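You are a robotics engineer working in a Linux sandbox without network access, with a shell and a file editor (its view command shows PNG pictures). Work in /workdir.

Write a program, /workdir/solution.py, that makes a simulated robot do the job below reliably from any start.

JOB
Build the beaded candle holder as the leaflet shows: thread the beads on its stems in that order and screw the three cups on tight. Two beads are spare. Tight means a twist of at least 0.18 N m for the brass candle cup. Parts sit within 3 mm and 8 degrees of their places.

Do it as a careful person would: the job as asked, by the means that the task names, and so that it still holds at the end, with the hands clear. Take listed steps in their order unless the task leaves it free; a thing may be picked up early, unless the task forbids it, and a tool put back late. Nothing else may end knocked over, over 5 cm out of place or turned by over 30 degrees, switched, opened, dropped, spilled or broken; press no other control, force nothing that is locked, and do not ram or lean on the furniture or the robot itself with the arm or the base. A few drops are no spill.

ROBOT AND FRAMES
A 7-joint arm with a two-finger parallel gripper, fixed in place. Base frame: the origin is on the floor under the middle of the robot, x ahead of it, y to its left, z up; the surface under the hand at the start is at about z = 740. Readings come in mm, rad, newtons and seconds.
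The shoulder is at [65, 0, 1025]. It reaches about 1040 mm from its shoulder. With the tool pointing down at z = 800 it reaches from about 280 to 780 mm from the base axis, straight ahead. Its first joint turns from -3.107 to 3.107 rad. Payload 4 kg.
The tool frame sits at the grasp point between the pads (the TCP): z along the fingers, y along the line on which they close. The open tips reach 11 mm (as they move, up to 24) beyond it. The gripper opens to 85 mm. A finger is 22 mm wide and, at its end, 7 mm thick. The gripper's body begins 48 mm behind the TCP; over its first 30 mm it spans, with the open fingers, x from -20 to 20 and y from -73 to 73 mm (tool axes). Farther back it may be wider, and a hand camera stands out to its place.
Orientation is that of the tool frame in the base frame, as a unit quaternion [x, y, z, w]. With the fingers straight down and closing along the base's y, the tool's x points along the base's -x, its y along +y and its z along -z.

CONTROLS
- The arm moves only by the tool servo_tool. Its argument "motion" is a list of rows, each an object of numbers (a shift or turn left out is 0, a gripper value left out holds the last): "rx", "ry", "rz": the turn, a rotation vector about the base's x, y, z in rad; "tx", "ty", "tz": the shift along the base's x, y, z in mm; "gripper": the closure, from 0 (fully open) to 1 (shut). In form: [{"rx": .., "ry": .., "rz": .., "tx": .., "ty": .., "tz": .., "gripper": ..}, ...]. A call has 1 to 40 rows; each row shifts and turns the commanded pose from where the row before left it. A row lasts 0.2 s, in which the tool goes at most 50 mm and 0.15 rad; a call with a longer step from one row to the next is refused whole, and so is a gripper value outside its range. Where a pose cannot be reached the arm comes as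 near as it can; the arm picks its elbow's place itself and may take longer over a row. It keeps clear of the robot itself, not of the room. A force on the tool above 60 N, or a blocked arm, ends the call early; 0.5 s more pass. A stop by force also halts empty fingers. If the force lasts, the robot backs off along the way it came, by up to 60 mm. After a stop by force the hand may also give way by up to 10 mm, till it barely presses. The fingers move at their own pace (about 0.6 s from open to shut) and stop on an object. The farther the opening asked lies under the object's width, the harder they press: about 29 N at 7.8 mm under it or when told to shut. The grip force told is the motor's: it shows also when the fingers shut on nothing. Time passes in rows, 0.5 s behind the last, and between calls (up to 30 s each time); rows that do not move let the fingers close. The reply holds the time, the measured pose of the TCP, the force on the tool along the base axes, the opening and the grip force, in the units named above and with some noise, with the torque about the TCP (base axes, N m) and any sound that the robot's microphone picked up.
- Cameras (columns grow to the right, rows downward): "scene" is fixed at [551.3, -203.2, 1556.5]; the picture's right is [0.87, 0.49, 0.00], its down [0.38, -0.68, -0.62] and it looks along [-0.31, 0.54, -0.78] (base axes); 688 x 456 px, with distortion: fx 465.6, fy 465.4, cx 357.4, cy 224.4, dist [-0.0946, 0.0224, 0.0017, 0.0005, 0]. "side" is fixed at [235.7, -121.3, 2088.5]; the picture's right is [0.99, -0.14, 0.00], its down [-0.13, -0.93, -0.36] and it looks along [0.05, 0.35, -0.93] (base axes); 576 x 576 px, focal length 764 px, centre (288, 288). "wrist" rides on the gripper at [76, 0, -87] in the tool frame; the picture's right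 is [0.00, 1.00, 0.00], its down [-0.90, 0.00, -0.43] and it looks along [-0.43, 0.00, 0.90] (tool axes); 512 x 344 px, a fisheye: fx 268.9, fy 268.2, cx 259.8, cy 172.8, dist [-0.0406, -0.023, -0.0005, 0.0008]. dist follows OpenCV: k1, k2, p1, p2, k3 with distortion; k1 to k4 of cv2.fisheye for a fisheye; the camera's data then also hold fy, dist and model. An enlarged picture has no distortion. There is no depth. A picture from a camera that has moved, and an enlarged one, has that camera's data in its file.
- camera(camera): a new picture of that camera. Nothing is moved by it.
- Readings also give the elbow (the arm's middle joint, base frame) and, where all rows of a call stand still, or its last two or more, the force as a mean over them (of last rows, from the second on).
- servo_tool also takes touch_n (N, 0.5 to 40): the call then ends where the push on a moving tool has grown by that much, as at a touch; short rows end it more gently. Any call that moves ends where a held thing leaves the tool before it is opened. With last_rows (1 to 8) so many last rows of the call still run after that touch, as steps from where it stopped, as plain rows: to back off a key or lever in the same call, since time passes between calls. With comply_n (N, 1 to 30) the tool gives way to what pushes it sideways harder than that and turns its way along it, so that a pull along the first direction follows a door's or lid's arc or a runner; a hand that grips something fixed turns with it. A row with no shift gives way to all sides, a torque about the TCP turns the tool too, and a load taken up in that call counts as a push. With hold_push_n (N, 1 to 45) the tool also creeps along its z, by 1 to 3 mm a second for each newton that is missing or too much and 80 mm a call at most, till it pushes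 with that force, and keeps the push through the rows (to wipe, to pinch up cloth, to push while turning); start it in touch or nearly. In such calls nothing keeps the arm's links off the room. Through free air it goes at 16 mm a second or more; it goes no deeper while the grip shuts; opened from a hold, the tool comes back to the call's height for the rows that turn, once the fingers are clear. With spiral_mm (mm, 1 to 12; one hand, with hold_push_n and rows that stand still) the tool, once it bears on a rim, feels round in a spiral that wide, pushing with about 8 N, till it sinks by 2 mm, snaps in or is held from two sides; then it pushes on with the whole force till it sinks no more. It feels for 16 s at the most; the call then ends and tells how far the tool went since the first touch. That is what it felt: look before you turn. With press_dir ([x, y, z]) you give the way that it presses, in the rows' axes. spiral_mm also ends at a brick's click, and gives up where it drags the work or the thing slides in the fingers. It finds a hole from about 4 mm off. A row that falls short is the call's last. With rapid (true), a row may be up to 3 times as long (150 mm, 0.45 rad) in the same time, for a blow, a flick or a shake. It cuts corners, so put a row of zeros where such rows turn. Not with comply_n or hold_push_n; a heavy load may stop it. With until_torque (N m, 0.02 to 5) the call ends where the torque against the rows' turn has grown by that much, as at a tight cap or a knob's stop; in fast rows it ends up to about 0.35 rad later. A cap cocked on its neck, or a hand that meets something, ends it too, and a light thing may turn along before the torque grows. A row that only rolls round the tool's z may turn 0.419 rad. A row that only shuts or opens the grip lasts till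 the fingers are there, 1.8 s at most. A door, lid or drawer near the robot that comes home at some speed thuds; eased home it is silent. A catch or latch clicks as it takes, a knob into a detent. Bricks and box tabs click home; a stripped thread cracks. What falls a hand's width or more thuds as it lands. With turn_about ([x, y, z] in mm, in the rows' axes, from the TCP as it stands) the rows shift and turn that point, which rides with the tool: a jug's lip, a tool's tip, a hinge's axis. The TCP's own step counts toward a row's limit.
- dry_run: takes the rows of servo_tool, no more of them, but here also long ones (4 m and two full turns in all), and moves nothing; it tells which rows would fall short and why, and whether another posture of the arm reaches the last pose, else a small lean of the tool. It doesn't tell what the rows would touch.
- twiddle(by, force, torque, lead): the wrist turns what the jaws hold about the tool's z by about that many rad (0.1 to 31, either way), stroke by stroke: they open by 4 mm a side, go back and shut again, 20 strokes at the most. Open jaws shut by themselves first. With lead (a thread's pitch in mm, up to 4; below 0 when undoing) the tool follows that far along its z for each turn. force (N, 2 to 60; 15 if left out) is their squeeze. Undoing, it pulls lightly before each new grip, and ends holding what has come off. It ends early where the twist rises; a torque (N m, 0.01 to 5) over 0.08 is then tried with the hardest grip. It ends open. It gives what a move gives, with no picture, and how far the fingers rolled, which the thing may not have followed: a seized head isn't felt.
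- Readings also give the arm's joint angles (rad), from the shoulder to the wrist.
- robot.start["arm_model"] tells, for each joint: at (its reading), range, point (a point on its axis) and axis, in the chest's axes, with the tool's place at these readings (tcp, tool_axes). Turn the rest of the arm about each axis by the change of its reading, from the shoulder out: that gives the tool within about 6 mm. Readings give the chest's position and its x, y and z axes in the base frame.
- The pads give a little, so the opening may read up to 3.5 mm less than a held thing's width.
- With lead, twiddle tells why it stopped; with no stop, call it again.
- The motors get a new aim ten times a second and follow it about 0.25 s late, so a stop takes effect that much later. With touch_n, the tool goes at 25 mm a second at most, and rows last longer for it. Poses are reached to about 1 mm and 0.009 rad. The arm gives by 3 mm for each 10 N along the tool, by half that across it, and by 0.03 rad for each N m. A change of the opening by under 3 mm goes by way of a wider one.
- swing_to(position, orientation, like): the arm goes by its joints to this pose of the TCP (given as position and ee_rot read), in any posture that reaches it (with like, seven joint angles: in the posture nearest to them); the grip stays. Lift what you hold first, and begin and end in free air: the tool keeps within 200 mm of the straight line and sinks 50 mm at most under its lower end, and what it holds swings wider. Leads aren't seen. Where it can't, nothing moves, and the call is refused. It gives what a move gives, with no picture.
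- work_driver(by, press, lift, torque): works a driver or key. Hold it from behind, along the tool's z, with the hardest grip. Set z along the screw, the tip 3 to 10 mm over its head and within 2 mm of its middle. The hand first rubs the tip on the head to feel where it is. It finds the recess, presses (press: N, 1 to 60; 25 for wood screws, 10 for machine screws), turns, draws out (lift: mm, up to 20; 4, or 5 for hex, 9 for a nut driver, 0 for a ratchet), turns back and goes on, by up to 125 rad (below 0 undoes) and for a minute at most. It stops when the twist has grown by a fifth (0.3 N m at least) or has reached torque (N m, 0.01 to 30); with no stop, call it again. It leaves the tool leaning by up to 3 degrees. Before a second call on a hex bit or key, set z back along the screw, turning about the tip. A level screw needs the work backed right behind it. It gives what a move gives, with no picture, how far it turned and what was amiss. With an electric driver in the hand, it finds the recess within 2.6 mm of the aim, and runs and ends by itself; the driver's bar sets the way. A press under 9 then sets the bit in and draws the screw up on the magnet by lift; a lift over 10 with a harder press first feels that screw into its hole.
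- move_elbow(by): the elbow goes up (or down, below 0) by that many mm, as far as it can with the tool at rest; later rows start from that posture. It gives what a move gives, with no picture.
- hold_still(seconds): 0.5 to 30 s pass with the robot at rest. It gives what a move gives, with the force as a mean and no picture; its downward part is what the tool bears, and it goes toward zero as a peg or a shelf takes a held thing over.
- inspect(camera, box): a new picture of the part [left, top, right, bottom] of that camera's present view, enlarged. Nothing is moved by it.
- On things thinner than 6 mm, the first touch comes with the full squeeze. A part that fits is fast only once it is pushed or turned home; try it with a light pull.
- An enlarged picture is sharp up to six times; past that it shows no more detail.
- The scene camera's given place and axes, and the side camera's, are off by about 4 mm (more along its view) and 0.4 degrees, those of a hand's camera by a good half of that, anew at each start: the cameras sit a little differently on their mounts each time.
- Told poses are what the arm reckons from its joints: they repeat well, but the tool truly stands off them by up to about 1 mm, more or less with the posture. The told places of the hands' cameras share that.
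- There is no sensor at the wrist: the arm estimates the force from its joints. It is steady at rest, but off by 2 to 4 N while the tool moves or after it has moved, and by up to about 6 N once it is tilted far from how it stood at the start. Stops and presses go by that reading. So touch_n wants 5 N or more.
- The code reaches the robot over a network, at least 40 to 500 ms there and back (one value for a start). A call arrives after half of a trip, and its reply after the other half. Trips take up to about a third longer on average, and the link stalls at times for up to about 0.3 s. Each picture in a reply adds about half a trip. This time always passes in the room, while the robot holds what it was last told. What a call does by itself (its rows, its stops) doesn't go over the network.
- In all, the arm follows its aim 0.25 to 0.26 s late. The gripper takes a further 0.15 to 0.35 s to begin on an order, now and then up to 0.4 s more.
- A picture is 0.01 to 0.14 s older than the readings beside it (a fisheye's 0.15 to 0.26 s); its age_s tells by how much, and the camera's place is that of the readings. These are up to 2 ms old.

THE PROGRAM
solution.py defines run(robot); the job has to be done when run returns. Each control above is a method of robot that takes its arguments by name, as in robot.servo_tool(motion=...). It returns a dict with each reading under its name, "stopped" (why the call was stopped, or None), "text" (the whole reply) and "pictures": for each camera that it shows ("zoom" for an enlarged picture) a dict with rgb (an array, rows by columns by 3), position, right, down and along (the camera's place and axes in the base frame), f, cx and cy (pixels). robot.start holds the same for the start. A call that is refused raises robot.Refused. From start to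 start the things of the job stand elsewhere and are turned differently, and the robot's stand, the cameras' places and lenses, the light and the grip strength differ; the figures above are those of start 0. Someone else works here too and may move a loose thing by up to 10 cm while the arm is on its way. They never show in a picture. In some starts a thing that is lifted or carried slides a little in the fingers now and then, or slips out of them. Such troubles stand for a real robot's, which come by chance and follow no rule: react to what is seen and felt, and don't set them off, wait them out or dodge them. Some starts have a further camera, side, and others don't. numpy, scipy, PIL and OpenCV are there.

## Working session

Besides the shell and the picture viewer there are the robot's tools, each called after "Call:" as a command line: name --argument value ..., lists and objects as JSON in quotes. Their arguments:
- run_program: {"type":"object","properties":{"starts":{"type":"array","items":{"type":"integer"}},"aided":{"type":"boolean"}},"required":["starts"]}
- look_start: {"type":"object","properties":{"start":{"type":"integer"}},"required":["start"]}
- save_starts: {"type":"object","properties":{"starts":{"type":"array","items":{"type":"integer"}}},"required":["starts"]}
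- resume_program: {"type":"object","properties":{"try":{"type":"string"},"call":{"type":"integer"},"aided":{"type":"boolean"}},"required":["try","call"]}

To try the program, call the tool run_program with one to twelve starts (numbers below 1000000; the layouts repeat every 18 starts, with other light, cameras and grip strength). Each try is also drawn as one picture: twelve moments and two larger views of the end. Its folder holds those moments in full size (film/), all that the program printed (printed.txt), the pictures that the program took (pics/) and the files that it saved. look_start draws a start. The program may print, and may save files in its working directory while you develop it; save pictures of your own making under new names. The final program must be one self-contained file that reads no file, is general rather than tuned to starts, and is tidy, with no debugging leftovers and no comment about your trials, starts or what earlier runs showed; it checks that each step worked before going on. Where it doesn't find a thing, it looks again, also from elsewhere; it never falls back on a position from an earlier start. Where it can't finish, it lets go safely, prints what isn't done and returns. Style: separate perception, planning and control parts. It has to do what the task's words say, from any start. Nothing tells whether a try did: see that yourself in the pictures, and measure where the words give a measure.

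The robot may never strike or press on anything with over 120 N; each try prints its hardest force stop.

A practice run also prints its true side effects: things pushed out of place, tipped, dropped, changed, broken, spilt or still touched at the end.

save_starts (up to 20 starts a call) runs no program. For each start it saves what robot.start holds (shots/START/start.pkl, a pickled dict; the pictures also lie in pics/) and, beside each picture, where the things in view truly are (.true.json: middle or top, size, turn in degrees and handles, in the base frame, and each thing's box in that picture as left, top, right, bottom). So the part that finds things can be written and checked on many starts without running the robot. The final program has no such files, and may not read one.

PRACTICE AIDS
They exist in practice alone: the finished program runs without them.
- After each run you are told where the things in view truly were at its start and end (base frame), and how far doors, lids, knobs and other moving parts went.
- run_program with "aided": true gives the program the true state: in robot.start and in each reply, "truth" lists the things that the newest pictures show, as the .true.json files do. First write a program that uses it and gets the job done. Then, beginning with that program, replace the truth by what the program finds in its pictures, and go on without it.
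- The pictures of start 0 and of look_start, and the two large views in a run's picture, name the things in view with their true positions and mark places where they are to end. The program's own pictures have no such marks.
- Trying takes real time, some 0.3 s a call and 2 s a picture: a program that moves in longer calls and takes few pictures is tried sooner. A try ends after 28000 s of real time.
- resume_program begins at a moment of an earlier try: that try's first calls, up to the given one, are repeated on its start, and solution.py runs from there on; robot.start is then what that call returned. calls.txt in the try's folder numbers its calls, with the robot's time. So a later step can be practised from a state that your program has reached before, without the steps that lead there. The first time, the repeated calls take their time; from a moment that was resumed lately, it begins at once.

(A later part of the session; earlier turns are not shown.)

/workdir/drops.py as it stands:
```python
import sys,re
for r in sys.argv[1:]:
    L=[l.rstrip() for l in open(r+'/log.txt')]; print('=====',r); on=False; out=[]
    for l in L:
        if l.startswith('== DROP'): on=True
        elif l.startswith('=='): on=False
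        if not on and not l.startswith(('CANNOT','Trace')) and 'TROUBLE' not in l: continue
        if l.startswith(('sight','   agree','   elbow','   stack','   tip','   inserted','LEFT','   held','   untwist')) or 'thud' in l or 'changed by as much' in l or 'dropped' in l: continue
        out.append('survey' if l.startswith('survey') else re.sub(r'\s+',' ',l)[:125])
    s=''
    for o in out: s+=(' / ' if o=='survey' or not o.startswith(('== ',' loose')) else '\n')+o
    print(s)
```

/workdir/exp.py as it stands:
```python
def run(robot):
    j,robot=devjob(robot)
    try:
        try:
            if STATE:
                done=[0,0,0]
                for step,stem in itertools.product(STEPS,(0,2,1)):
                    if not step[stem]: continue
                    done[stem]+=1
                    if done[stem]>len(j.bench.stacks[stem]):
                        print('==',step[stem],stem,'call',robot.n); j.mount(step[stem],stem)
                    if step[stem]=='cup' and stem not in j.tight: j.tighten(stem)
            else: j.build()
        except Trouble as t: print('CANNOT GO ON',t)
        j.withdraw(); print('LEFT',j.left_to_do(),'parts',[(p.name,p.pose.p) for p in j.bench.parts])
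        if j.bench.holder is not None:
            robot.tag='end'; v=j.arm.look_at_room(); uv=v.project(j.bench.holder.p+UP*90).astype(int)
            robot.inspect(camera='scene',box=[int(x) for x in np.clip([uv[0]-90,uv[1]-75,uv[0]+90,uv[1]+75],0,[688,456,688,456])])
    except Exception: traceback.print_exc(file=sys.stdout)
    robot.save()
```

```bash
cd /workdir && python3 drops.py runs/050_start26 | tail -22 | cut -c1-600; grep -n "white" runs/050_start21/log.txt | sed -n '18,60p' | cut -c1-150;  grep -n "blue" runs/050_start25/log.txt | tail -22 | cut -c1-150
```

```text
===== runs/050_start26

== DROP white [ 92.02 -13.27 208.30] t 217.3 call 130 / stems [ 0.10 0.05 146.67] -0.00 [1, 0, 2] /  settled white 2 None t 264.8
 loose white [725.62 419.55 746.66] tilt 0 sup 0.81 hole 0.79 share 1.00 height 1.6 floor 740 /  grasp cost 2.6 tilt 15 swivel -2 /  grip 29.5 19.4 [-0.41 -0.61 0.25] /  settled white 2 1.7809964233830735 t 295.3 /  TROUBLE stopped in row 3: the held thing left the tool; the commanded pose is now the measured one
== DROP teal [100.31 3.74 207.70] t 499.1 call 310 / stems [ 0.02 -0.17 146.67] 0.10 [1, 0, 2] /  settled teal 2 None t 545.9
 loose teal [-32.81 762.66 749.54] tilt 0 sup 0.85 hole 0.89 share 1.00 height 1.5 floor 740 /  grasp cost 2.0 tilt 15 swivel -7 /  grip 29.5 19.9 [0.79 0.09 1.10] /  settled teal 2 0.686480601975205 t 577.8
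== DROP red [-82.56 -22.16 197.50] t 671.3 call 418 / stems [ -0.16 0.11 146.67] -0.14 [1, 0, 2] /  settled red 0 None t 721.5
 loose red [254.50 423.23 751.56] tilt 85 sup 0.84 hole 0.00 share 1.00 height 0.2 floor 740
 loose red [254.55 423.43 752.04] tilt 85 sup 0.81 hole 0.00 share 1.00 height 0.6 floor 740 /  grasp cost 36.5 tilt 0 swivel -80 /  grip 28.1 19.3 [-1.05 0.09 -0.27] /  put down [-0.77 0.26 -0.15]
 loose red [279.25 418.09 755.18] tilt 0 sup 0.85 hole 0.82 share 1.00 height 1.2 floor 740 /  grasp cost 0.8 tilt 3 swivel -17 /  grip 22.8 19.3 [ 0.19 0.50 -1.14] /  settled red 0 0.908785103343994 t 786.4
== DROP blue [ 26.64 -8.24 216.30] t 899.1 call 537 / stems [ -0.14 -0.10 146.67] 0.06 [1, 0, 2] /  settled blue 1 None t 945.7 / survey
 loose blue [419.27 304.65 753.92] tilt 77 sup 0.76 hole 0.80 share 1.00 height 0.8 floor 740
 loose blue [421.00 305.22 754.44] tilt 78 sup 0.81 hole 0.78 share 1.00 height 1.3 floor 740 /  grasp cost 4.4 tilt 36 swivel -29 /  grip 26.8 19.9 [0.84 0.48 2.96] /  settled blue 1 0.8608766565590178 t 1021.5
== DROP cup [-55.36 -19.72 211.50] t 1037.7 call 628 / stems [ -0.02 -0.14 150.00] 0.02 [1, 2] /  settled cup 0 None t 1101.0
 loose cup [442.49 571.18 759.95] tilt 0 sup 0.77 hole 0.00 share 1.00 height 0.9 floor 740 /  grasp cost 0.1 tilt 0 swivel 4 /  grip 28.1 19.8 [ 0.32 0.10 -0.96] /  [678 twiddle t=1159.5] None | None | [307.3, 568.9, 913.3] [0.1, -0.4, 0.2] 42.4 7.854 /  settled cup 0 1.2785635103926367 t 1169.4 /  [687 twiddle t=1235.7] None | None | [307.3, 569.1, 898.3] [-0.7, 0.0, 0.3] 67.6 12.566 /  [689 twiddle t=1268.1] the twist at the wrist rose to the torque asked for | None | [307.5, 569.5, 897.5] [-0.5, -0.3, 0.8]  /  wrench 45.1 19.2 idle [ 0.26 0.09 0.03 0.00 0.15 0.01 -0.05 0.06 0.04 0.12 -0.07
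108:   loose white [584.26 504.90 757.09] tilt 90 sup 0.80 hole 0.72 share 1.00 height 2.2 floor 740
110:   loose white [585.60 506.17 756.93] tilt 90 sup 0.74 hole 0.00 share 1.00 height 2.1 floor 740
118:   loose white [320.22 264.73 760.25] tilt 74 sup 0.51 hole 0.00 share 1.00 height 5.0 floor 740
119:   loose white [345.82 260.84 747.00] tilt 0 sup 0.00 hole 0.00 share 0.00 height 2.0 floor 740
120:  TROUBLE the white part is not clearly seen
121:   loose white [345.66 260.97 747.00] tilt 0 sup 0.00 hole 0.00 share 0.00 height 2.0 floor 740
122:  TROUBLE the white part is not clearly seen
124:  TROUBLE the white part is no longer where it was
126:  TROUBLE the white part is no longer where it was
129:   suspect white [597.33 254.94 771.00] 1.00
130:   loose white [568.32 263.95 799.95] tilt 1 sup 0.79 hole 0.64 share 0.53 height 28.8 floor 766
133:   loose white [602.89 250.39 787.62] tilt 87 sup 0.39 hole 0.00 share 1.00 height 6.6 floor 766
134:   suspect white [588.44 277.04 771.00] 0.65
135:   loose white [602.15 274.02 783.92] tilt 96 sup 0.30 hole 0.00 share 1.00 height 2.8 floor 766
136:   loose white [573.92 267.01 787.18] tilt 59 sup 0.28 hole 0.43 share 1.00 height 6.7 floor 766
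138:   loose white [601.77 273.07 784.43] tilt 84 sup 0.41 hole 0.00 share 1.00 height 3.3 floor 766
139:   suspect white [460.78 354.09 746.50] 0.63
140:   loose white [473.34 359.58 757.25] tilt 90 sup 0.76 hole 0.00 share 1.00 height 2.4 floor 740
142:  TROUBLE the white part is no longer where it was
145:   suspect white [597.37 254.89 771.00] 0.85
146:   loose white [571.68 266.36 790.20] tilt 12 sup 0.54 hole 0.37 share 0.61 height 16.6 floor 766
149:   loose white [603.37 251.46 775.02] tilt 93 sup 0.43 hole 0.00 share 1.00 height -6.0 floor 766
151:  TROUBLE the white part is no longer where it was
153:   suspect white [589.30 277.54 771.00] 0.83
155:   loose white [583.70 268.43 775.89] tilt 19 sup 0.26 hole 0.31 share 1.00 height 0.8 floor 766
163:   suspect white [463.44 360.95 746.50] 0.68
164:   loose white [473.26 359.48 756.91] tilt 90 sup 0.71 hole 0.01 share 1.00 height 2.1 floor 740
166:  TROUBLE the white part is no longer where it was
169:   suspect white [465.58 358.67 746.50] 0.82
170:   loose white [473.21 359.60 756.65] tilt 90 sup 0.71 hole 0.00 share 1.00 height 1.8 floor 740
173:  TROUBLE the white part is no longer where it was
176:   suspect white [596.56 279.71 771.00] 0.68
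177:   loose white [591.99 277.43 747.00] tilt 0 sup 0.00 hole 0.00 share 0.00 height 2.0 floor 740
178:   loose white [619.81 290.78 753.51] tilt 90 sup 0.43 hole 0.00 share 1.00 height -1.4 floor 740
180:   loose white [617.72 289.73 747.00] tilt 0 sup 0.00 hole 0.00 share 0.00 height 2.0 floor 740
181:   loose white [611.42 306.70 750.00] tilt 2 sup 0.16 hole 0.25 share 1.00 height 4.5 floor 740
183:   loose white [607.67 282.65 784.34] tilt 94 sup 0.35 hole 0.00 share 1.00 height 3.3 floor 766
187:   suspect white [610.17 713.30 746.50] 0.62
188:   loose white [599.72 713.17 758.23] tilt 70 sup 0.31 hole 0.00 share 1.00 height 3.1 floor 740
189:   suspect white [565.83 328.15 771.00] 0.53
190:   loose white [563.42 349.74 753.35] tilt 8 sup 0.56 hole 0.35 share 1.00 height 6.5 floor 740
191:   loose white [550.60 333.54 784.39] tilt 69 sup 0.22 hole 0.00 share 0.96 height 3.3 floor 766
193:   loose white [571.89 351.79 751.00] tilt 12 sup 0.43 hole 0.49 share 1.00 height 3.3 floor 740
271:   loose blue [371.96 509.32 753.50] tilt 0 sup 0.00 hole 0.00 share 0.00 height 2.0 floor 740
272:  TROUBLE the blue part is not clearly seen
273:   loose blue [372.05 509.40 753.50] tilt 0 sup 0.00 hole 0.00 share 0.00 height 2.0 floor 740
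274:  TROUBLE the blue part is not clearly seen
275:   loose blue [378.37 515.85 780.61] tilt 0 sup 0.79 hole 0.64 share 1.00 height 3.1 floor 766
276:survey [('blue', np.float64(2.7)), ('cup', np.float64(4.0)), ('cup', np.float64(6.2)), ('cup', np.float64(7.1)), ('green', np.float64(8.3)), ('pin
277:   loose blue [378.39 515.86 780.11] tilt 0 sup 0.80 hole 0.66 share 1.00 height 2.6 floor 766
281:survey [('blue', np.float64(2.7)), ('cup', np.float64(1.3)), ('cup', np.float64(1.3)), ('cup', np.float64(2.3)), ('green', np.float64(1.5)), ('pin
282:   loose blue [378.43 515.85 780.20] tilt 1 sup 0.71 hole 0.64 share 1.00 height 2.6 floor 766
283:   loose blue [371.80 509.30 753.50] tilt 0 sup 0.00 hole 0.00 share 0.00 height 2.0 floor 740
284:  TROUBLE the blue part is not clearly seen
285:   loose blue [371.47 509.18 753.50] tilt 0 sup 0.00 hole 0.00 share 0.00 height 2.0 floor 740
286:  TROUBLE the blue part is not clearly seen
287:   loose blue [371.68 509.48 753.50] tilt 0 sup 0.00 hole 0.00 share 0.00 height 2.0 floor 740
288:  TROUBLE the blue part is not clearly seen
289:   loose blue [378.79 515.99 781.37] tilt 1 sup 0.78 hole 0.65 share 1.00 height 3.8 floor 766
291:   push blue [  2.91 -38.49  37.50] [ 59.76 -34.50   0.00] tilt 42 call 697
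294:   loose blue [344.20 474.76 753.90] tilt 54 sup 0.77 hole 0.56 share 1.00 height 0.6 floor 740
296:   loose blue [344.38 474.59 752.51] tilt 55 sup 0.81 hole 0.89 share 1.00 height -0.8 floor 740
303:   loose blue [377.05 370.87 753.98] tilt 56 sup 0.83 hole 0.84 share 1.00 height 0.7 floor 740
315:   stack blue [0.34 0.80 1.71] along 2.3 sup 0.65 hole 0.38
316:  settled blue 1 1.7071679865253158 t 1226.0
```

```bash
cd /workdir && ls && wc -l src/* && cat build.sh && ls runs | tail -20
```

```text
base.pkl
brief.py
build.sh
col.pkl
cor0.pkl
dev.py
devrec.py
drops.py
ed.py
ends.py
exp.py
exp2.py
exp3.py
exp4.py
exp_thread.py
facet.py
facet2.py
final_v1.py
lg.py
lib0.py
maps.pkl
mkstate.py
mont.py
pics
runs
shots
solution.py
src
src_032
src_033
src_v1
src_v2
src_v3
src_v4
start0
state.py
t1.py
t10.py
t11.py
t12.py
t13.py
t14.py
t15.py
t16.py
t17.py
t18.py
t19.py
t2.py
t20.py
t21.py
t22.py
t23.py
t24.py
t25.py
t26.py
t3.py
t30.py
t31.py
t32.py
t4.py
t40.py
t41.py
t42.py
t43.py
t44.py
t45.py
t46.py
t47.py
t48.py
t49.py
t5.py
t50.py
t51.py
t52.py
t53.py
t54.py
t55.py
t56.py
t6.py
t7.py
t8.py
t9.py
tri.py
v
    81 src/10_geometry.py
   254 src/20_kit.py
    61 src/25_hand.py
   248 src/30_view.py
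   130 src/35_fixtures.py
   317 src/40_parts.py
    56 src/50_arm_model.py
   383 src/55_planner.py
   185 src/70_control.py
   574 src/80_job.py
  2289 total
#!/bin/sh
# ./build.sh exp.py  -> dev build ;  ./build.sh -> final
cd /workdir; if [ -n "$1" ]; then cat src/*.py devrec.py "$@" > solution.py; else cat src/*.py | grep -v "^ *print('" > solution.py; fi
python3 -c "import solution" && wc -l solution.py
048_start20
048_start21
048_start22
048_start23
048_start24
048_start25
049_start18
049_start19
049_start20
049_start21
049_start23
049_start25
050_start18
050_start21
050_start25
050_start26
050_start27
050_start28
050_start29
050_start30
```

```bash
cd /workdir && cat src/80_job*
```

```text
# ======================================================================================
# The job
# ======================================================================================

class Job:
    """Builds the holder part by part, and looks again after anything unexpected."""
    ATTEMPTS = 18
    CLOSE_DETAIL = 5.0
    CATCH_TURN = 2.5 * np.pi
    STUCK_GAP = 9.0
    # The hand's swivel and tilt in degrees, and how far it stands aside.
    CALIBRATION_STANCES = [(0, 0, 0), (-70, 0, 0), (-75, 28, 0), (0, 0, 80), (0, 0, -80), (70, 0, 0), (75, 28, 0),
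                           (40, 10, 80), (40, 10, -80), (-40, 10, 80), (-40, 10, -80), (-100, 10, 0), (100, 10, 0)]

    def __init__(self, robot):
        self.arm, self.bench = Arm(robot), Bench()
        self.planner = Planner(self.arm.reach, self.bench, self.arm.mount.p)
        self.held, self.calibrated = None, False
        self.turned, self.tight = [0.0] * 3, set()

    def travel(self, goal, opening=None):
        arm = self.arm
        path = self.planner.route(arm.command, goal, max(arm.opening, opening or 0), self.held)
        if path is None:
            raise Trouble("there is no free way")
        arm.go(*path, opening=opening, rest=1)
        arm.raise_elbow()

    def visit(self, poses):
        """Go to the first of the poses that can be reached. Returns whether there was one."""
        self.untwist()
        for pose in itertools.islice(poses, 3):
            with contextlib.suppress(Trouble):
                self.travel(pose)
                return True
            print('   visit failed')
        return False

    def untwist(self):
        """If the arm has wound itself up, go into free air and swing it back into its plain posture there."""
        arm = self.arm
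        if arm.is_twisted():
            lookout = self.planner.lookout(arm.reach.bearing(arm.pose.p), 470, 380)
            with contextlib.suppress(Trouble):
                self.travel(lookout)
            print('   untwist',arm.reply['joint angles'])
            if arm.pose.p[2] > self.bench.level + 300:
                arm.unwind(lookout)

    # ---- Taking stock ----

    def holder_sightings(self):
        """Places of the holder and the leaflet's board as seen from high above, led by the room's camera."""
        arm, planner = self.arm, self.planner
        room = arm.look_at_room()
        leads = [(score, pose) for score, pose in holder_candidates(room, np.zeros(2), 900, 6) if score > 0.4]
        bearings = [arm.reach.bearing(pose.p) for _, pose in leads[:1]]
        bearings += list(arm.reach.bearing(arm.pose.p) + np.radians([0, -35, -70, 35, 70]))
        for bearing, (radius, tilt) in itertools.product(bearings, [(480, 15), (560, 5)]):
            lookout = planner.lookout(bearing, radius, 350, deg(tilt))
            if not arm.unwound:
                arm.unwind(lookout)
            if not self.visit([lookout]):
                continue
            view, ranking = arm.look(), []
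            for score, pose in holder_candidates(view, planner.lookout(bearing, 600, 0).p, 420, 3):
                backing = max((other for other, lead in leads if flat_distance(lead.p, pose.p) < 25), default=0.0)
                if score + backing > 0.55:
                    board, match = find_board([room, view], Pose(np.r_[pose.p[:2], TABLE], pose.R))
                    print('holder %.2f %.2f %.2f'%(score,backing,match),pose.p)
                    ranking.append((score + backing + 2 * match if match > 0.45 else 0.0, pose, board))
            rank, holder, board = max(ranking, key=lambda entry: entry[0], default=(0.0, None, None))
            if rank > 1.7:
                yield holder, board
            room = arm.look_at_room()

    def sight_tip(self, stem, swivel, tilt=0, aside=0):
        """Look at a stem's top from one side. Returns the view and the tip's place in it, or None."""
        arm, guess, capped = self.arm, self.bench.tips[stem], "cup" in self.bench.stacks[stem]
        axes = tool_axes(arm.reach.bearing(guess) + deg(swivel), deg(tilt))
        pose = Pose(guess + UP * (80 if capped else 55) + aside * axes[:, 1], axes)
        if not (self.planner.is_free(pose, arm.opening) and self.visit([pose])):
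            return None
        view = arm.look_closely(guess, 42 if capped else 22)
        fit = fit_capped_tip(view, guess, 14, self.bench.grey) if capped else fit_tip(view, guess, 12)
        print('sight',stem,swivel,tilt,aside,fit.pose.p-guess,'%.2f'%fit.support)
        return (view, fit.pose.p) if fit.support > 0.45 else None

    def true_up_camera(self):
        """Find how the hand camera sits on its mount, from looks at the middle stem's tip from several sides."""
        bench, sightings, found = self.bench, [], None
        for count, stance in enumerate(self.CALIBRATION_STANCES, 1):
            sightings += filter(None, [self.sight_tip(1, *stance)])
            if sightings:
                bench.set_holder(Pose(np.median([seen for _, seen in sightings], axis=0), bench.holder.R))
            found = calibrate(sightings, bench.tips[1][2], 7 if count < len(self.CALIBRATION_STANCES) else 5)
            if found or count >= 6 and not sightings:
                break
        if found:
            self.arm.correction, middle = found
            print('cal',self.arm.correction.p,np.degrees(Rotation.from_matrix(self.arm.correction.R).as_rotvec()),middle)
            bench.set_holder(Pose(middle, bench.holder.R))
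            self.calibrated = True

    def locate_tip(self, stem):
        """A stem's tip as two looks from different sides agree on it, or None."""
        places = []
        for _, seen in filter(None, (self.sight_tip(stem, swivel) for swivel in (0, -50, 50, 100, -100))):
            for other in places:
                if flat_distance(seen, other) < 2:
                    return (seen + other) / 2
            places.append(seen)
        return None

    def measure_stems(self):
        """Measure the holder where it is thought to stand. Returns whether it is there."""
        tips = {}
        for stem in (1, 0, 2):
            if (tip := self.locate_tip(stem)) is not None:
                tips[stem] = tip
        pose = holder_pose(tips)
        if pose:
            print('stems',pose.p-self.bench.holder.p,'%.2f'%np.degrees(azimuth_of(pose.R[:,0])-azimuth_of(self.bench.holder.R[:,0])),list(tips))
            self.bench.set_holder(pose)
        return pose is not None

    def find_holder(self):
        if self.calibrated and self.measure_stems():
            return
        for holder, self.bench.board in self.holder_sightings():
            self.bench.set_holder(holder)
            if not self.calibrated:
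                self.true_up_camera()
            if self.calibrated and self.measure_stems():
                return
        raise Trouble("the holder is not to be seen", final=True)

    def glance(self):
        """Take a wide picture and bring the list of loose parts up to date."""
        top = TopView(self.arm.look(), self.bench, self.held)
        update_parts(self.bench, top)
        self.bench.grey = 0.8 * self.bench.grey + 0.2 * top.grey
        self.bench.note_spots(top.bare_spots())
        return top

    def look_at(self, point, distance, swivel=0):
        """Glance at a point from so far away. Returns the top view, or None if the hand can't get there."""
        turns, tilts = (swivel, 0, 60, -60), (10, 0, 22, 35, 48, -12)
        poses = self.planner.views_of(point, distance, turns, tilts, self.arm.opening, self.held)
        return self.glance() if self.visit(poses) else None

    def survey(self, sweep=0):
        """Look over the whole work area; each further sweep looks from other places. Returns the top views."""
        distance, swivel, alongs = [(340, 0, (-390, -130, 130, 390)),
                                    (300, 40, (-480, -240, 0, 240, 480)),
                                    (260, -50, (-500, -300, -100, 100, 300, 500))][sweep % 3]
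        places = [(along, -150) for along in alongs] + [(along, 110) for along in alongs[::-1]]
        if sweep:
            places += [(-130, -20), (-40, 20), (40, -20), (130, 20)]
        tops = [self.look_at(self.bench.holder.to_world([*place, 0]), distance, swivel) for place in places]
        print('survey',sorted((p.name,round(p.votes.get(p.name,0),1)) for p in self.bench.parts))
        return list(filter(None, tops))

    def measure_loose(self, part):
        """Bring a loose part's pose up to date from an enlarged picture. Returns whether it was clearly seen."""
        pose = examine_loose(self.arm.look_closely(part.pose.p, part.kind.ball + 13), part, self.bench)
        if pose is not None:
            part.pose, part.detail = pose, self.CLOSE_DETAIL
        return pose is not None

    def make_out(self, part):
        """Measure a loose part from one side after another. Returns whether it is there."""
        for swivel, tilt in ((0, 5), (0, 38), (70, 20), (-70, 20)):
            poses = (pose for distance in (180, 240) for pose in
                     self.planner.views_of(part.pose.p, distance, (swivel,), (tilt, tilt + 12), self.arm.opening))
            if self.visit(poses) and self.measure_loose(part):
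                return True
        return False

    def search(self, name, sweep):
        """Survey the table for a kind of part; if none shows plainly, look closely at what might be one."""
        tops = self.survey(sweep)
        if not any(part.name == name and part.votes[name] > 0.5 for part in self.bench.parts):
            for part in itertools.islice(suspects(name, tops, self.bench), 5):
                if self.make_out(part):
                    part.votes[name] = 1.0
                    self.bench.parts = [other for other in self.bench.parts if closeness(other, part) > 0.8] + [part]
                    return

    # ---- Picking and putting down ----

    def push(self, part):
        """Push a part away from the stems with the shut fingers. Returns whether there was a way to."""
        arm = self.arm
        for start, end in itertools.islice(self.planner.pushes(part), 3):
            hover = start.shifted(-50 * start.axis)
            arm.grip(0.0)
            if self.visit([hover]):
                print('   push',part.name,self.bench.holder.to_local(part.pose.p),self.bench.holder.R.T@(end.p-start.p),'tilt %.0f'%np.degrees(angle_between(start.axis,-UP)),'call',arm.robot.n)
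                if not arm.feel_toward(start, 5.0):
                    arm.feel_toward(end, 3.0)
                    print('   pushed',arm.pose.p-end.p,arm.reply['stopped'])
                    part.pose = part.pose.shifted((arm.pose.p - start.p) * [1, 1, 0])
                    arm.go(start, pace=15)
                arm.go(hover, pace=15)
                part.detail, part.failures = 0.0, 0
                self.look_at(part.pose.p, 280)
                return True
        return False

    def dislodge(self, part, stem):
        """Measure a part that is hard to take, and push it if it stays so. Returns whether that promises to help."""
        if not self.make_out(part):
            self.bench.parts.remove(part)
            return False
        return part.failures < 3 and self.planner.grasp(part, stem) is not None or self.push(part)

    def choose(self, name, stem):
        """The part of that kind that is easiest to take, with its grasp."""
        for sweep in range(1, 5):
            for _ in range(5):
                parts, options = [part for part in self.bench.parts if part.name == name], []
                for part in parts:
                    if part.failures < 3 * sweep and (grasp := self.planner.grasp(part, stem)):
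                        doubt = 6 * max(0.0, 0.6 - part.votes[name])
                        options.append((grasp.cost + doubt + 2 * part.failures, len(options), part, grasp))
                if options:
                    return min(options)[2:]
                if not any(self.dislodge(part, stem) for part in parts):
                    break
            if sweep == 2:
                self.bench.parts.clear()
            if sweep < 4:
                self.search(name, sweep)
        raise Trouble(f"no {name} part is in sight and within reach", final=True)

    def approach(self, part, grasp, stem):
        """Hover over a part and measure it. Returns the grasp to take."""
        arm, bench, name = self.arm, self.bench, part.name
        for _ in range(3):
            self.travel(grasp.hover, grasp.opening)
            self.glance()
            if part not in bench.parts or part.name != name:
                self.look_at(part.pose.p, 280)
                raise Trouble(f"the {name} part is no longer where it was")
            if not self.measure_loose(part):
                raise Trouble(f"the {name} part is not clearly seen")
            grasp = self.planner.grasp(part, stem, arm.pose)
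            if grasp is None:
                raise Trouble(f"the fingers find no room at the {name} part")
            if arm.miss(grasp.hover) < 22:
                break
        self.travel(grasp.hover, grasp.opening)
        return grasp

    def take(self, part, grasp):
        arm = self.arm
        print('   grasp cost %.1f tilt %.0f swivel %.0f'%(grasp.cost,np.degrees(angle_between(grasp.pose.axis,-UP)),np.degrees(arm.reach.facing(grasp.pose)-arm.reach.bearing(grasp.pose.p))))
        if arm.feel_toward(grasp.pose, 5.0):
            if arm.miss(grasp.pose) > 7:
                arm.go(grasp.hover)
                raise Trouble(f"a finger met something beside the {part.name} part")
            arm.go(arm.pose.shifted(3 * UP))
        arm.grip(0.0)
        print('   grip',arm.opening,arm.reply['grasp_force'],arm.pose.p-grasp.pose.p)
        if not max(grasp.width - grasp.give, 6) < arm.opening < grasp.width + 4:
            arm.grip(grasp.opening)
            arm.go(grasp.hover)
            raise Trouble(f"the fingers missed the {part.name} part")
        self.bench.parts.remove(part)
        inside = end_toward(-UP, part.name, arm.pose.inverse() @ part.pose)
        width = grasp.width if abs(arm.opening - grasp.width) < 4 else arm.opening
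        self.held = Part(part.name, Pose(inside.p * [1, 0, 1], inside.R), width=width)
        arm.go(arm.command.shifted(UP * 40), pace=20, rest=1)
        self.measure_held()

    def pick(self, name, stem):
        part, grasp = self.choose(name, stem)
        try:
            self.take(part, self.approach(part, grasp, stem))
        except Trouble:
            part.failures += 1
            raise

    def measure_held(self, view=None, on_stem=False):
        """Bring the held part's pose in the fingers up to date. Returns whether it was clearly seen."""
        arm, held = self.arm, self.held
        self.check_grip()
        view = view or arm.look_closely(arm.pose.to_world(held.pose.p), held.kind.ball + 7)
        fit = examine_held(view, held, self.bench, on_stem)
        inside = end_toward(-UP, held.name, arm.pose.inverse() @ fit.pose)
        print('   held',inside.p,inside.axis,'moved %.1f %.0fdeg sup %.2f hole %.2f share %.2f'%(np.linalg.norm(inside.p-self.held.pose.p),np.degrees(angle_between(inside.axis,self.held.pose.axis)),fit.support,fit.hole,fit.share))
        seen = fit.support > 0.42 and abs(inside.p[1]) < 4
        if seen:
            held.pose = inside
        return seen

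    def holds_part(self):
        """Whether the part is still between the pads. At a stem, fingers that shut further may pinch the stem."""
        arm = self.arm
        lowest = Hand(arm.pose, arm.opening).bottoms().min()
        if any(flat_distance(tip, arm.pose.p) < 30 and lowest < tip[2] + 5 for tip in self.bench.tips):
            return abs(arm.opening - self.held.width) < 4
        return arm.opening > 7

    def check_grip(self):
        if not self.holds_part():
            raise Trouble(f"the {self.held.name} part has slipped out")

    def put_down(self, stem=1):
        """Stand the held part on a bare spot of the table, so that it can be taken anew."""
        arm, bench, held = self.arm, self.bench, self.held
        for _ in range(3):
            pose = self.planner.landing(held, arm.pose, stem)
            if pose is None:
                self.survey(held.failures)
                raise Trouble("there is no room to put the part down")
            if arm.miss(pose.shifted(UP * 50)) < 15:
                break
            self.travel(pose.shifted(UP * 50))
            self.glance()
            self.measure_held()
        self.travel(pose.shifted(UP * 50))
        arm.feel_toward(pose.shifted(UP * 6), 5.0) or arm.feel_toward(pose.shifted(UP * -3), 1.5)
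        print('   put down',arm.pose.p-pose.p)
        self.check_grip()
        bench.parts.append(Part(held.name, arm.pose @ held.pose, 1.0, {held.name: 1.0}))
        self.let_go(16)
        arm.go(arm.command.shifted(-50 * arm.command.axis), pace=20)

    def let_go(self, spread):
        self.arm.grip(max(self.arm.opening, self.held.width) + spread)
        self.held = None

    # ---- Work at the stems ----

    def line_up(self, stem):
        """Hold the part beside a stem's tip and measure both. Returns the way down, or None if there is none."""
        arm, bench, held = self.arm, self.bench, self.held
        for _ in range(4):
            plan = self.planner.threading(held, stem)
            if plan is None:
                return None
            self.travel(plan.viewing(arm.mount.p))
            before, tip = held.pose, bench.tips[stem]
            view = arm.look_closely([tip - UP * 8, arm.pose.to_world(held.pose.p)], held.kind.ball + 4)
            if not self.measure_held(view):
                raise Trouble(f"the {held.name} part is not clearly seen in the fingers")
            if angle_between(before.axis, held.pose.axis) < deg(5) and np.linalg.norm(before.p - held.pose.p) < 4:
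                fit = fit_tip(view, tip, 5, [(held.kind.shape, arm.pose @ held.pose), *bench.top_part(stem)], slack=1.5)
                print('   tip',fit.pose.p-tip,'sup %.2f share %.2f'%(fit.support,fit.share),'tilt %.0f depth %.0f'%(np.degrees(angle_between(plan.axes[:,2],-UP)),plan.depth))
                if fit.support < (0.37 if flat_distance(fit.pose.p, tip) < 1.2 else 0.45):
                    raise Trouble("the stem's tip is not clearly seen")
                bench.tips[stem] = np.r_[(tip + fit.pose.p)[:2] / 2, tip[2]]
                return Threading(swing(plan.axes @ held.pose.axis, UP) @ plan.axes, held, fit.pose.p, plan.depth)
        raise Trouble(f"the {held.name} part keeps sliding in the fingers")

    def insert(self, plan):
        """Bring the held part down over the stem, and make sure that the stem is in its hole."""
        arm, held = self.arm, self.held
        entry, enough = min(plan.depth, CUP_LEAD_IN + 2), CUP_LEAD_IN - 1.5 if held.name == "cup" else plan.depth - 2
        arm.go(plan.at(-14), plan.at(-3), pace=15, rest=1)
        for force in (7.0, 11.0, 14.0):
            touched = plan.depth_at(arm.pose) < entry - 1 and arm.feel_toward(plan.at(entry), 2.5, force)
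            if not touched and plan.depth > entry:
                arm.feel_toward(plan.at(plan.depth), 5.0, force + 2)
            self.check_grip()
            if not 1.3 < plan.depth_at(arm.pose) < enough:
                break
        self.measure_held(on_stem=True)
        pose = arm.pose @ held.pose
        depth = plan.tip[2] - pose.p[2] + held.kind.shape.height / 2
        print('   inserted depth %.1f of %.1f'%(depth,plan.depth),(pose.p-plan.tip)[:2],'lean %.1f'%np.degrees(angle_between(pose.axis,UP)),arm.reply['wrist_force'])
        askew = angle_between(pose.axis, UP) > deg(16) and depth < held.kind.shape.height
        if depth < 5 or flat_distance(pose.p, plan.tip) > 4.5 or askew:
            raise Trouble(f"the stem missed the hole of the {held.name} part")

    def catch_thread(self, stem, tip):
        """Give the held cup its first turns, gently. A hand that is off the stem's axis would drag the holder along."""
        arm = self.arm
        if angle_between(arm.pose.axis, -UP) > deg(1.2) or np.hypot(*self.held.pose.p[:2]) > 1.3:
            print('   recentre')
            arm.grip(self.held.width + 12)
            arm.follow([Pose(np.r_[tip[:2], arm.command.p[2]], swing(arm.command.axis, -UP) @ arm.command.R)], rest=1)
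        self.turned[stem] = 0.0
        with contextlib.suppress(Trouble):
            for _ in range(3):
                if self.turned[stem] < self.CATCH_TURN - 2:
                    self.turned[stem] += arm.spin(self.CATCH_TURN - self.turned[stem], 0.08)[0]

    def leave_stem(self):
        """Rise straight off a stem that stands between or just under the fingers."""
        arm = self.arm
        for tip, _ in itertools.product(self.bench.tips, range(3)):
            if flat_distance(tip, arm.pose.p) < 40 and arm.pose.p[2] < tip[2] + 60:
                arm.follow([Pose(np.r_[arm.command.p[:2], tip[2] + 66], arm.command.R)], pace=20)

    def gap_under(self, stem, sides):
        """How far above its seat the last part of a stack sits, or None if it is not to be seen there."""
        arm, bench = self.arm, self.bench
        tip, ball, gaps = bench.tips[stem], KINDS[bench.stacks[stem][-1]].ball, []
        poses = [Pose(tip + UP * 66, tool_axes(arm.reach.bearing(tip) + deg(swivel), deg(tilt)))
                 for swivel, tilt in ((0, 0), (-60, 0), (60, 0), (-110, 10), (110, 10), (25, 15))]
        for pose in sorted(filter(self.planner.is_free, poses), key=arm.miss)[:sides]:
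            if self.visit([pose]):
                gap = examine_stack(arm.look_closely([bench.seat(stem).p, tip], ball + 4), stem, bench)
                gaps += [] if gap is None else [gap]
                if gaps and abs(gaps[-1]) < 6:
                    break
        return min(gaps, key=abs, default=None)

    def ease_down(self, name, stem, gap):
        """Take a part that hangs above a stack, and draw it down as far as the hand may go."""
        arm, bench, kind = self.arm, self.bench, KINDS[name]
        inside = Pose(UP * (Hand.tip(kind.width) - 10 + kind.hold), turn([np.pi, 0, 0]))
        plan = self.planner.threading(Part(name, inside, width=kind.width), stem)
        depth = bench.tips[stem][2] - bench.stack_top(stem) - gap
        if plan and depth < plan.depth and self.visit([plan.at(-45)]):
            arm.grip(kind.width + 14)
            if not arm.feel_toward(plan.at(depth), 5.0):
                arm.grip(0.0)
                arm.follow([plan.at(plan.depth)], pace=2.5, rest=1, touch_n=8.0)
                arm.grip(kind.width + 14)
            self.leave_stem()

    def finds_stray(self, name):
        """Whether a part of that kind lies on the table that was not there before."""
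        known = list(self.bench.parts)
        self.survey()
        return any(part.name == name and part.votes[name] > 0.5 and part not in known for part in self.bench.parts)

    def settle(self, name, stem, threaded):
        """Whether a part that left the fingers at a stem now rests on its stack. If so, it is noted there."""
        stack, drift = self.bench.stacks[stem], flat_distance(self.arm.pose.p, self.bench.tips[stem])
        stack.append(name)
        self.leave_stem()
        gap = None if threaded and name == "cup" and drift > 2.5 else self.gap_under(stem, 2)
        if gap is None:
            self.find_holder()
            gap = self.gap_under(stem, 4)
        if gap is not None and gap > self.STUCK_GAP:
            print('   STUCK',gap)
            self.ease_down(stack.pop(), stem, gap)
            stack.append(name)
            if (self.gap_under(stem, 5) or 0.0) > self.STUCK_GAP:
                raise Trouble(f"the {stack.pop()} part hangs high on its stem", final=True)
        print('  settled',name,stem,gap,'t',self.arm.reply['time'])
        if gap is None and (not threaded or self.finds_stray(name)):
            stack.pop()
            return False
        return True

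    def recover(self, stem):
        """Get clear after a mishap. Returns whether the held part was lost close to the stem."""
        arm = self.arm
        arm.pause()
        place, lost = arm.pose.p, self.held is not None and not self.holds_part()
        if lost:
            self.let_go(14)
        elif self.held:
            self.held.failures += 1
        self.leave_stem()
        if lost:
            self.look_at(np.r_[place[:2], self.bench.level], 330)
        return lost and flat_distance(place, self.bench.tips[stem]) < 60

    def mount(self, name, stem):
        """Get a part of that kind onto a stem."""
        for _ in range(self.ATTEMPTS):
            threaded = False
            try:
                self.untwist()
                if self.held is None:
                    self.pick(name, stem)
                stalled = self.held.failures >= 3
                plan = None if stalled else self.line_up(stem)
                if plan is None:
                    self.put_down(stem)
                    if stalled:
                        self.find_holder()
                    continue
                self.insert(plan)
                if name == "cup":
                    self.catch_thread(stem, plan.tip)
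                self.let_go(14)
                threaded = True
            except Trouble as trouble:
                print('  TROUBLE',trouble)
                if trouble.final:
                    raise
                if not self.recover(stem):
                    continue
            if self.settle(name, stem, threaded):
                return
        raise Trouble(f"the {name} part does not go on its stem")

    def screw_down(self, stem, may_undo):
        """Run a cup down its thread by the dish and wrench it. Returns the twist that it is left with.

        A cup that binds long before the thread's end sits askew, and is backed off if that is allowed.
        """
        arm, grasp = self.arm, self.planner.dish_grasp(stem)
        self.travel(grasp.hover, grasp.opening)
        if arm.feel_toward(grasp.pose, 5.0):
            raise Trouble("a finger met the cup")
        for _ in range(3):
            rolled, rose = arm.spin(4 * np.pi, 0.25)
            self.turned[stem] += rolled
            if rose:
                break
        if may_undo and self.turned[stem] < 0.7 * THREAD_TURN:
            self.turned[stem] += arm.spin(-self.turned[stem], 0.7)[0]
            arm.grip(grasp.opening)
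            return 0.0
        twist = arm.wrench(TIGHT + 0.12)
        print('   twist %.2f turned %.1f'%(twist,self.turned[stem]))
        return twist

    def tighten(self, stem):
        """Screw a cup tight, and measure the holder afterwards, since the twist may have shifted it."""
        for attempt in range(5):
            with contextlib.suppress(Trouble):
                if self.screw_down(stem, may_undo=attempt < 2) > TIGHT + 0.04:
                    self.tight.add(stem)
            self.leave_stem()
            self.find_holder()
            if stem in self.tight:
                return

    # ---- The whole ----

    def build(self):
        self.find_holder()
        self.survey()
        for step, stem in itertools.product(STEPS, (0, 2, 1)):
            if step[stem]:
                print('==',step[stem],stem,'call',self.arm.robot.n)
                self.mount(step[stem], stem)
            if step[stem] == "cup":
                self.tighten(stem)

    def withdraw(self):
        """Put down what is still held, and take the hand well clear of the work."""
        arm = self.arm
        for _ in range(4):
            self.leave_stem()
            if self.held and arm.opening > 7:
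                with contextlib.suppress(Trouble):
                    self.put_down()
        bearing = arm.reach.bearing(arm.pose.p)
        self.visit(self.planner.lookout(bearing, radius, 320) for radius in (430, 480, 530))

    def left_to_do(self):
        lines = []
        for stem, side in enumerate(("left", "middle", "right")):
            missing = [step[stem] for step in STEPS if step[stem]][len(self.bench.stacks[stem]):]
            if missing:
                lines.append(f"the {side} stem lacks: {', '.join(missing)}")
            elif stem not in self.tight:
                lines.append(f"the {side} cup is not known to be tight")
        return lines


def run(robot):
    job = Job(robot)
    try:
        job.build()
    except Trouble as trouble:
        print(f"Cannot go on: {trouble}.")
    job.withdraw()
    left = job.left_to_do()
    print(f"Not done: {'; '.join(left)}." if left else "The candle holder is built and its cups are tight.")
```

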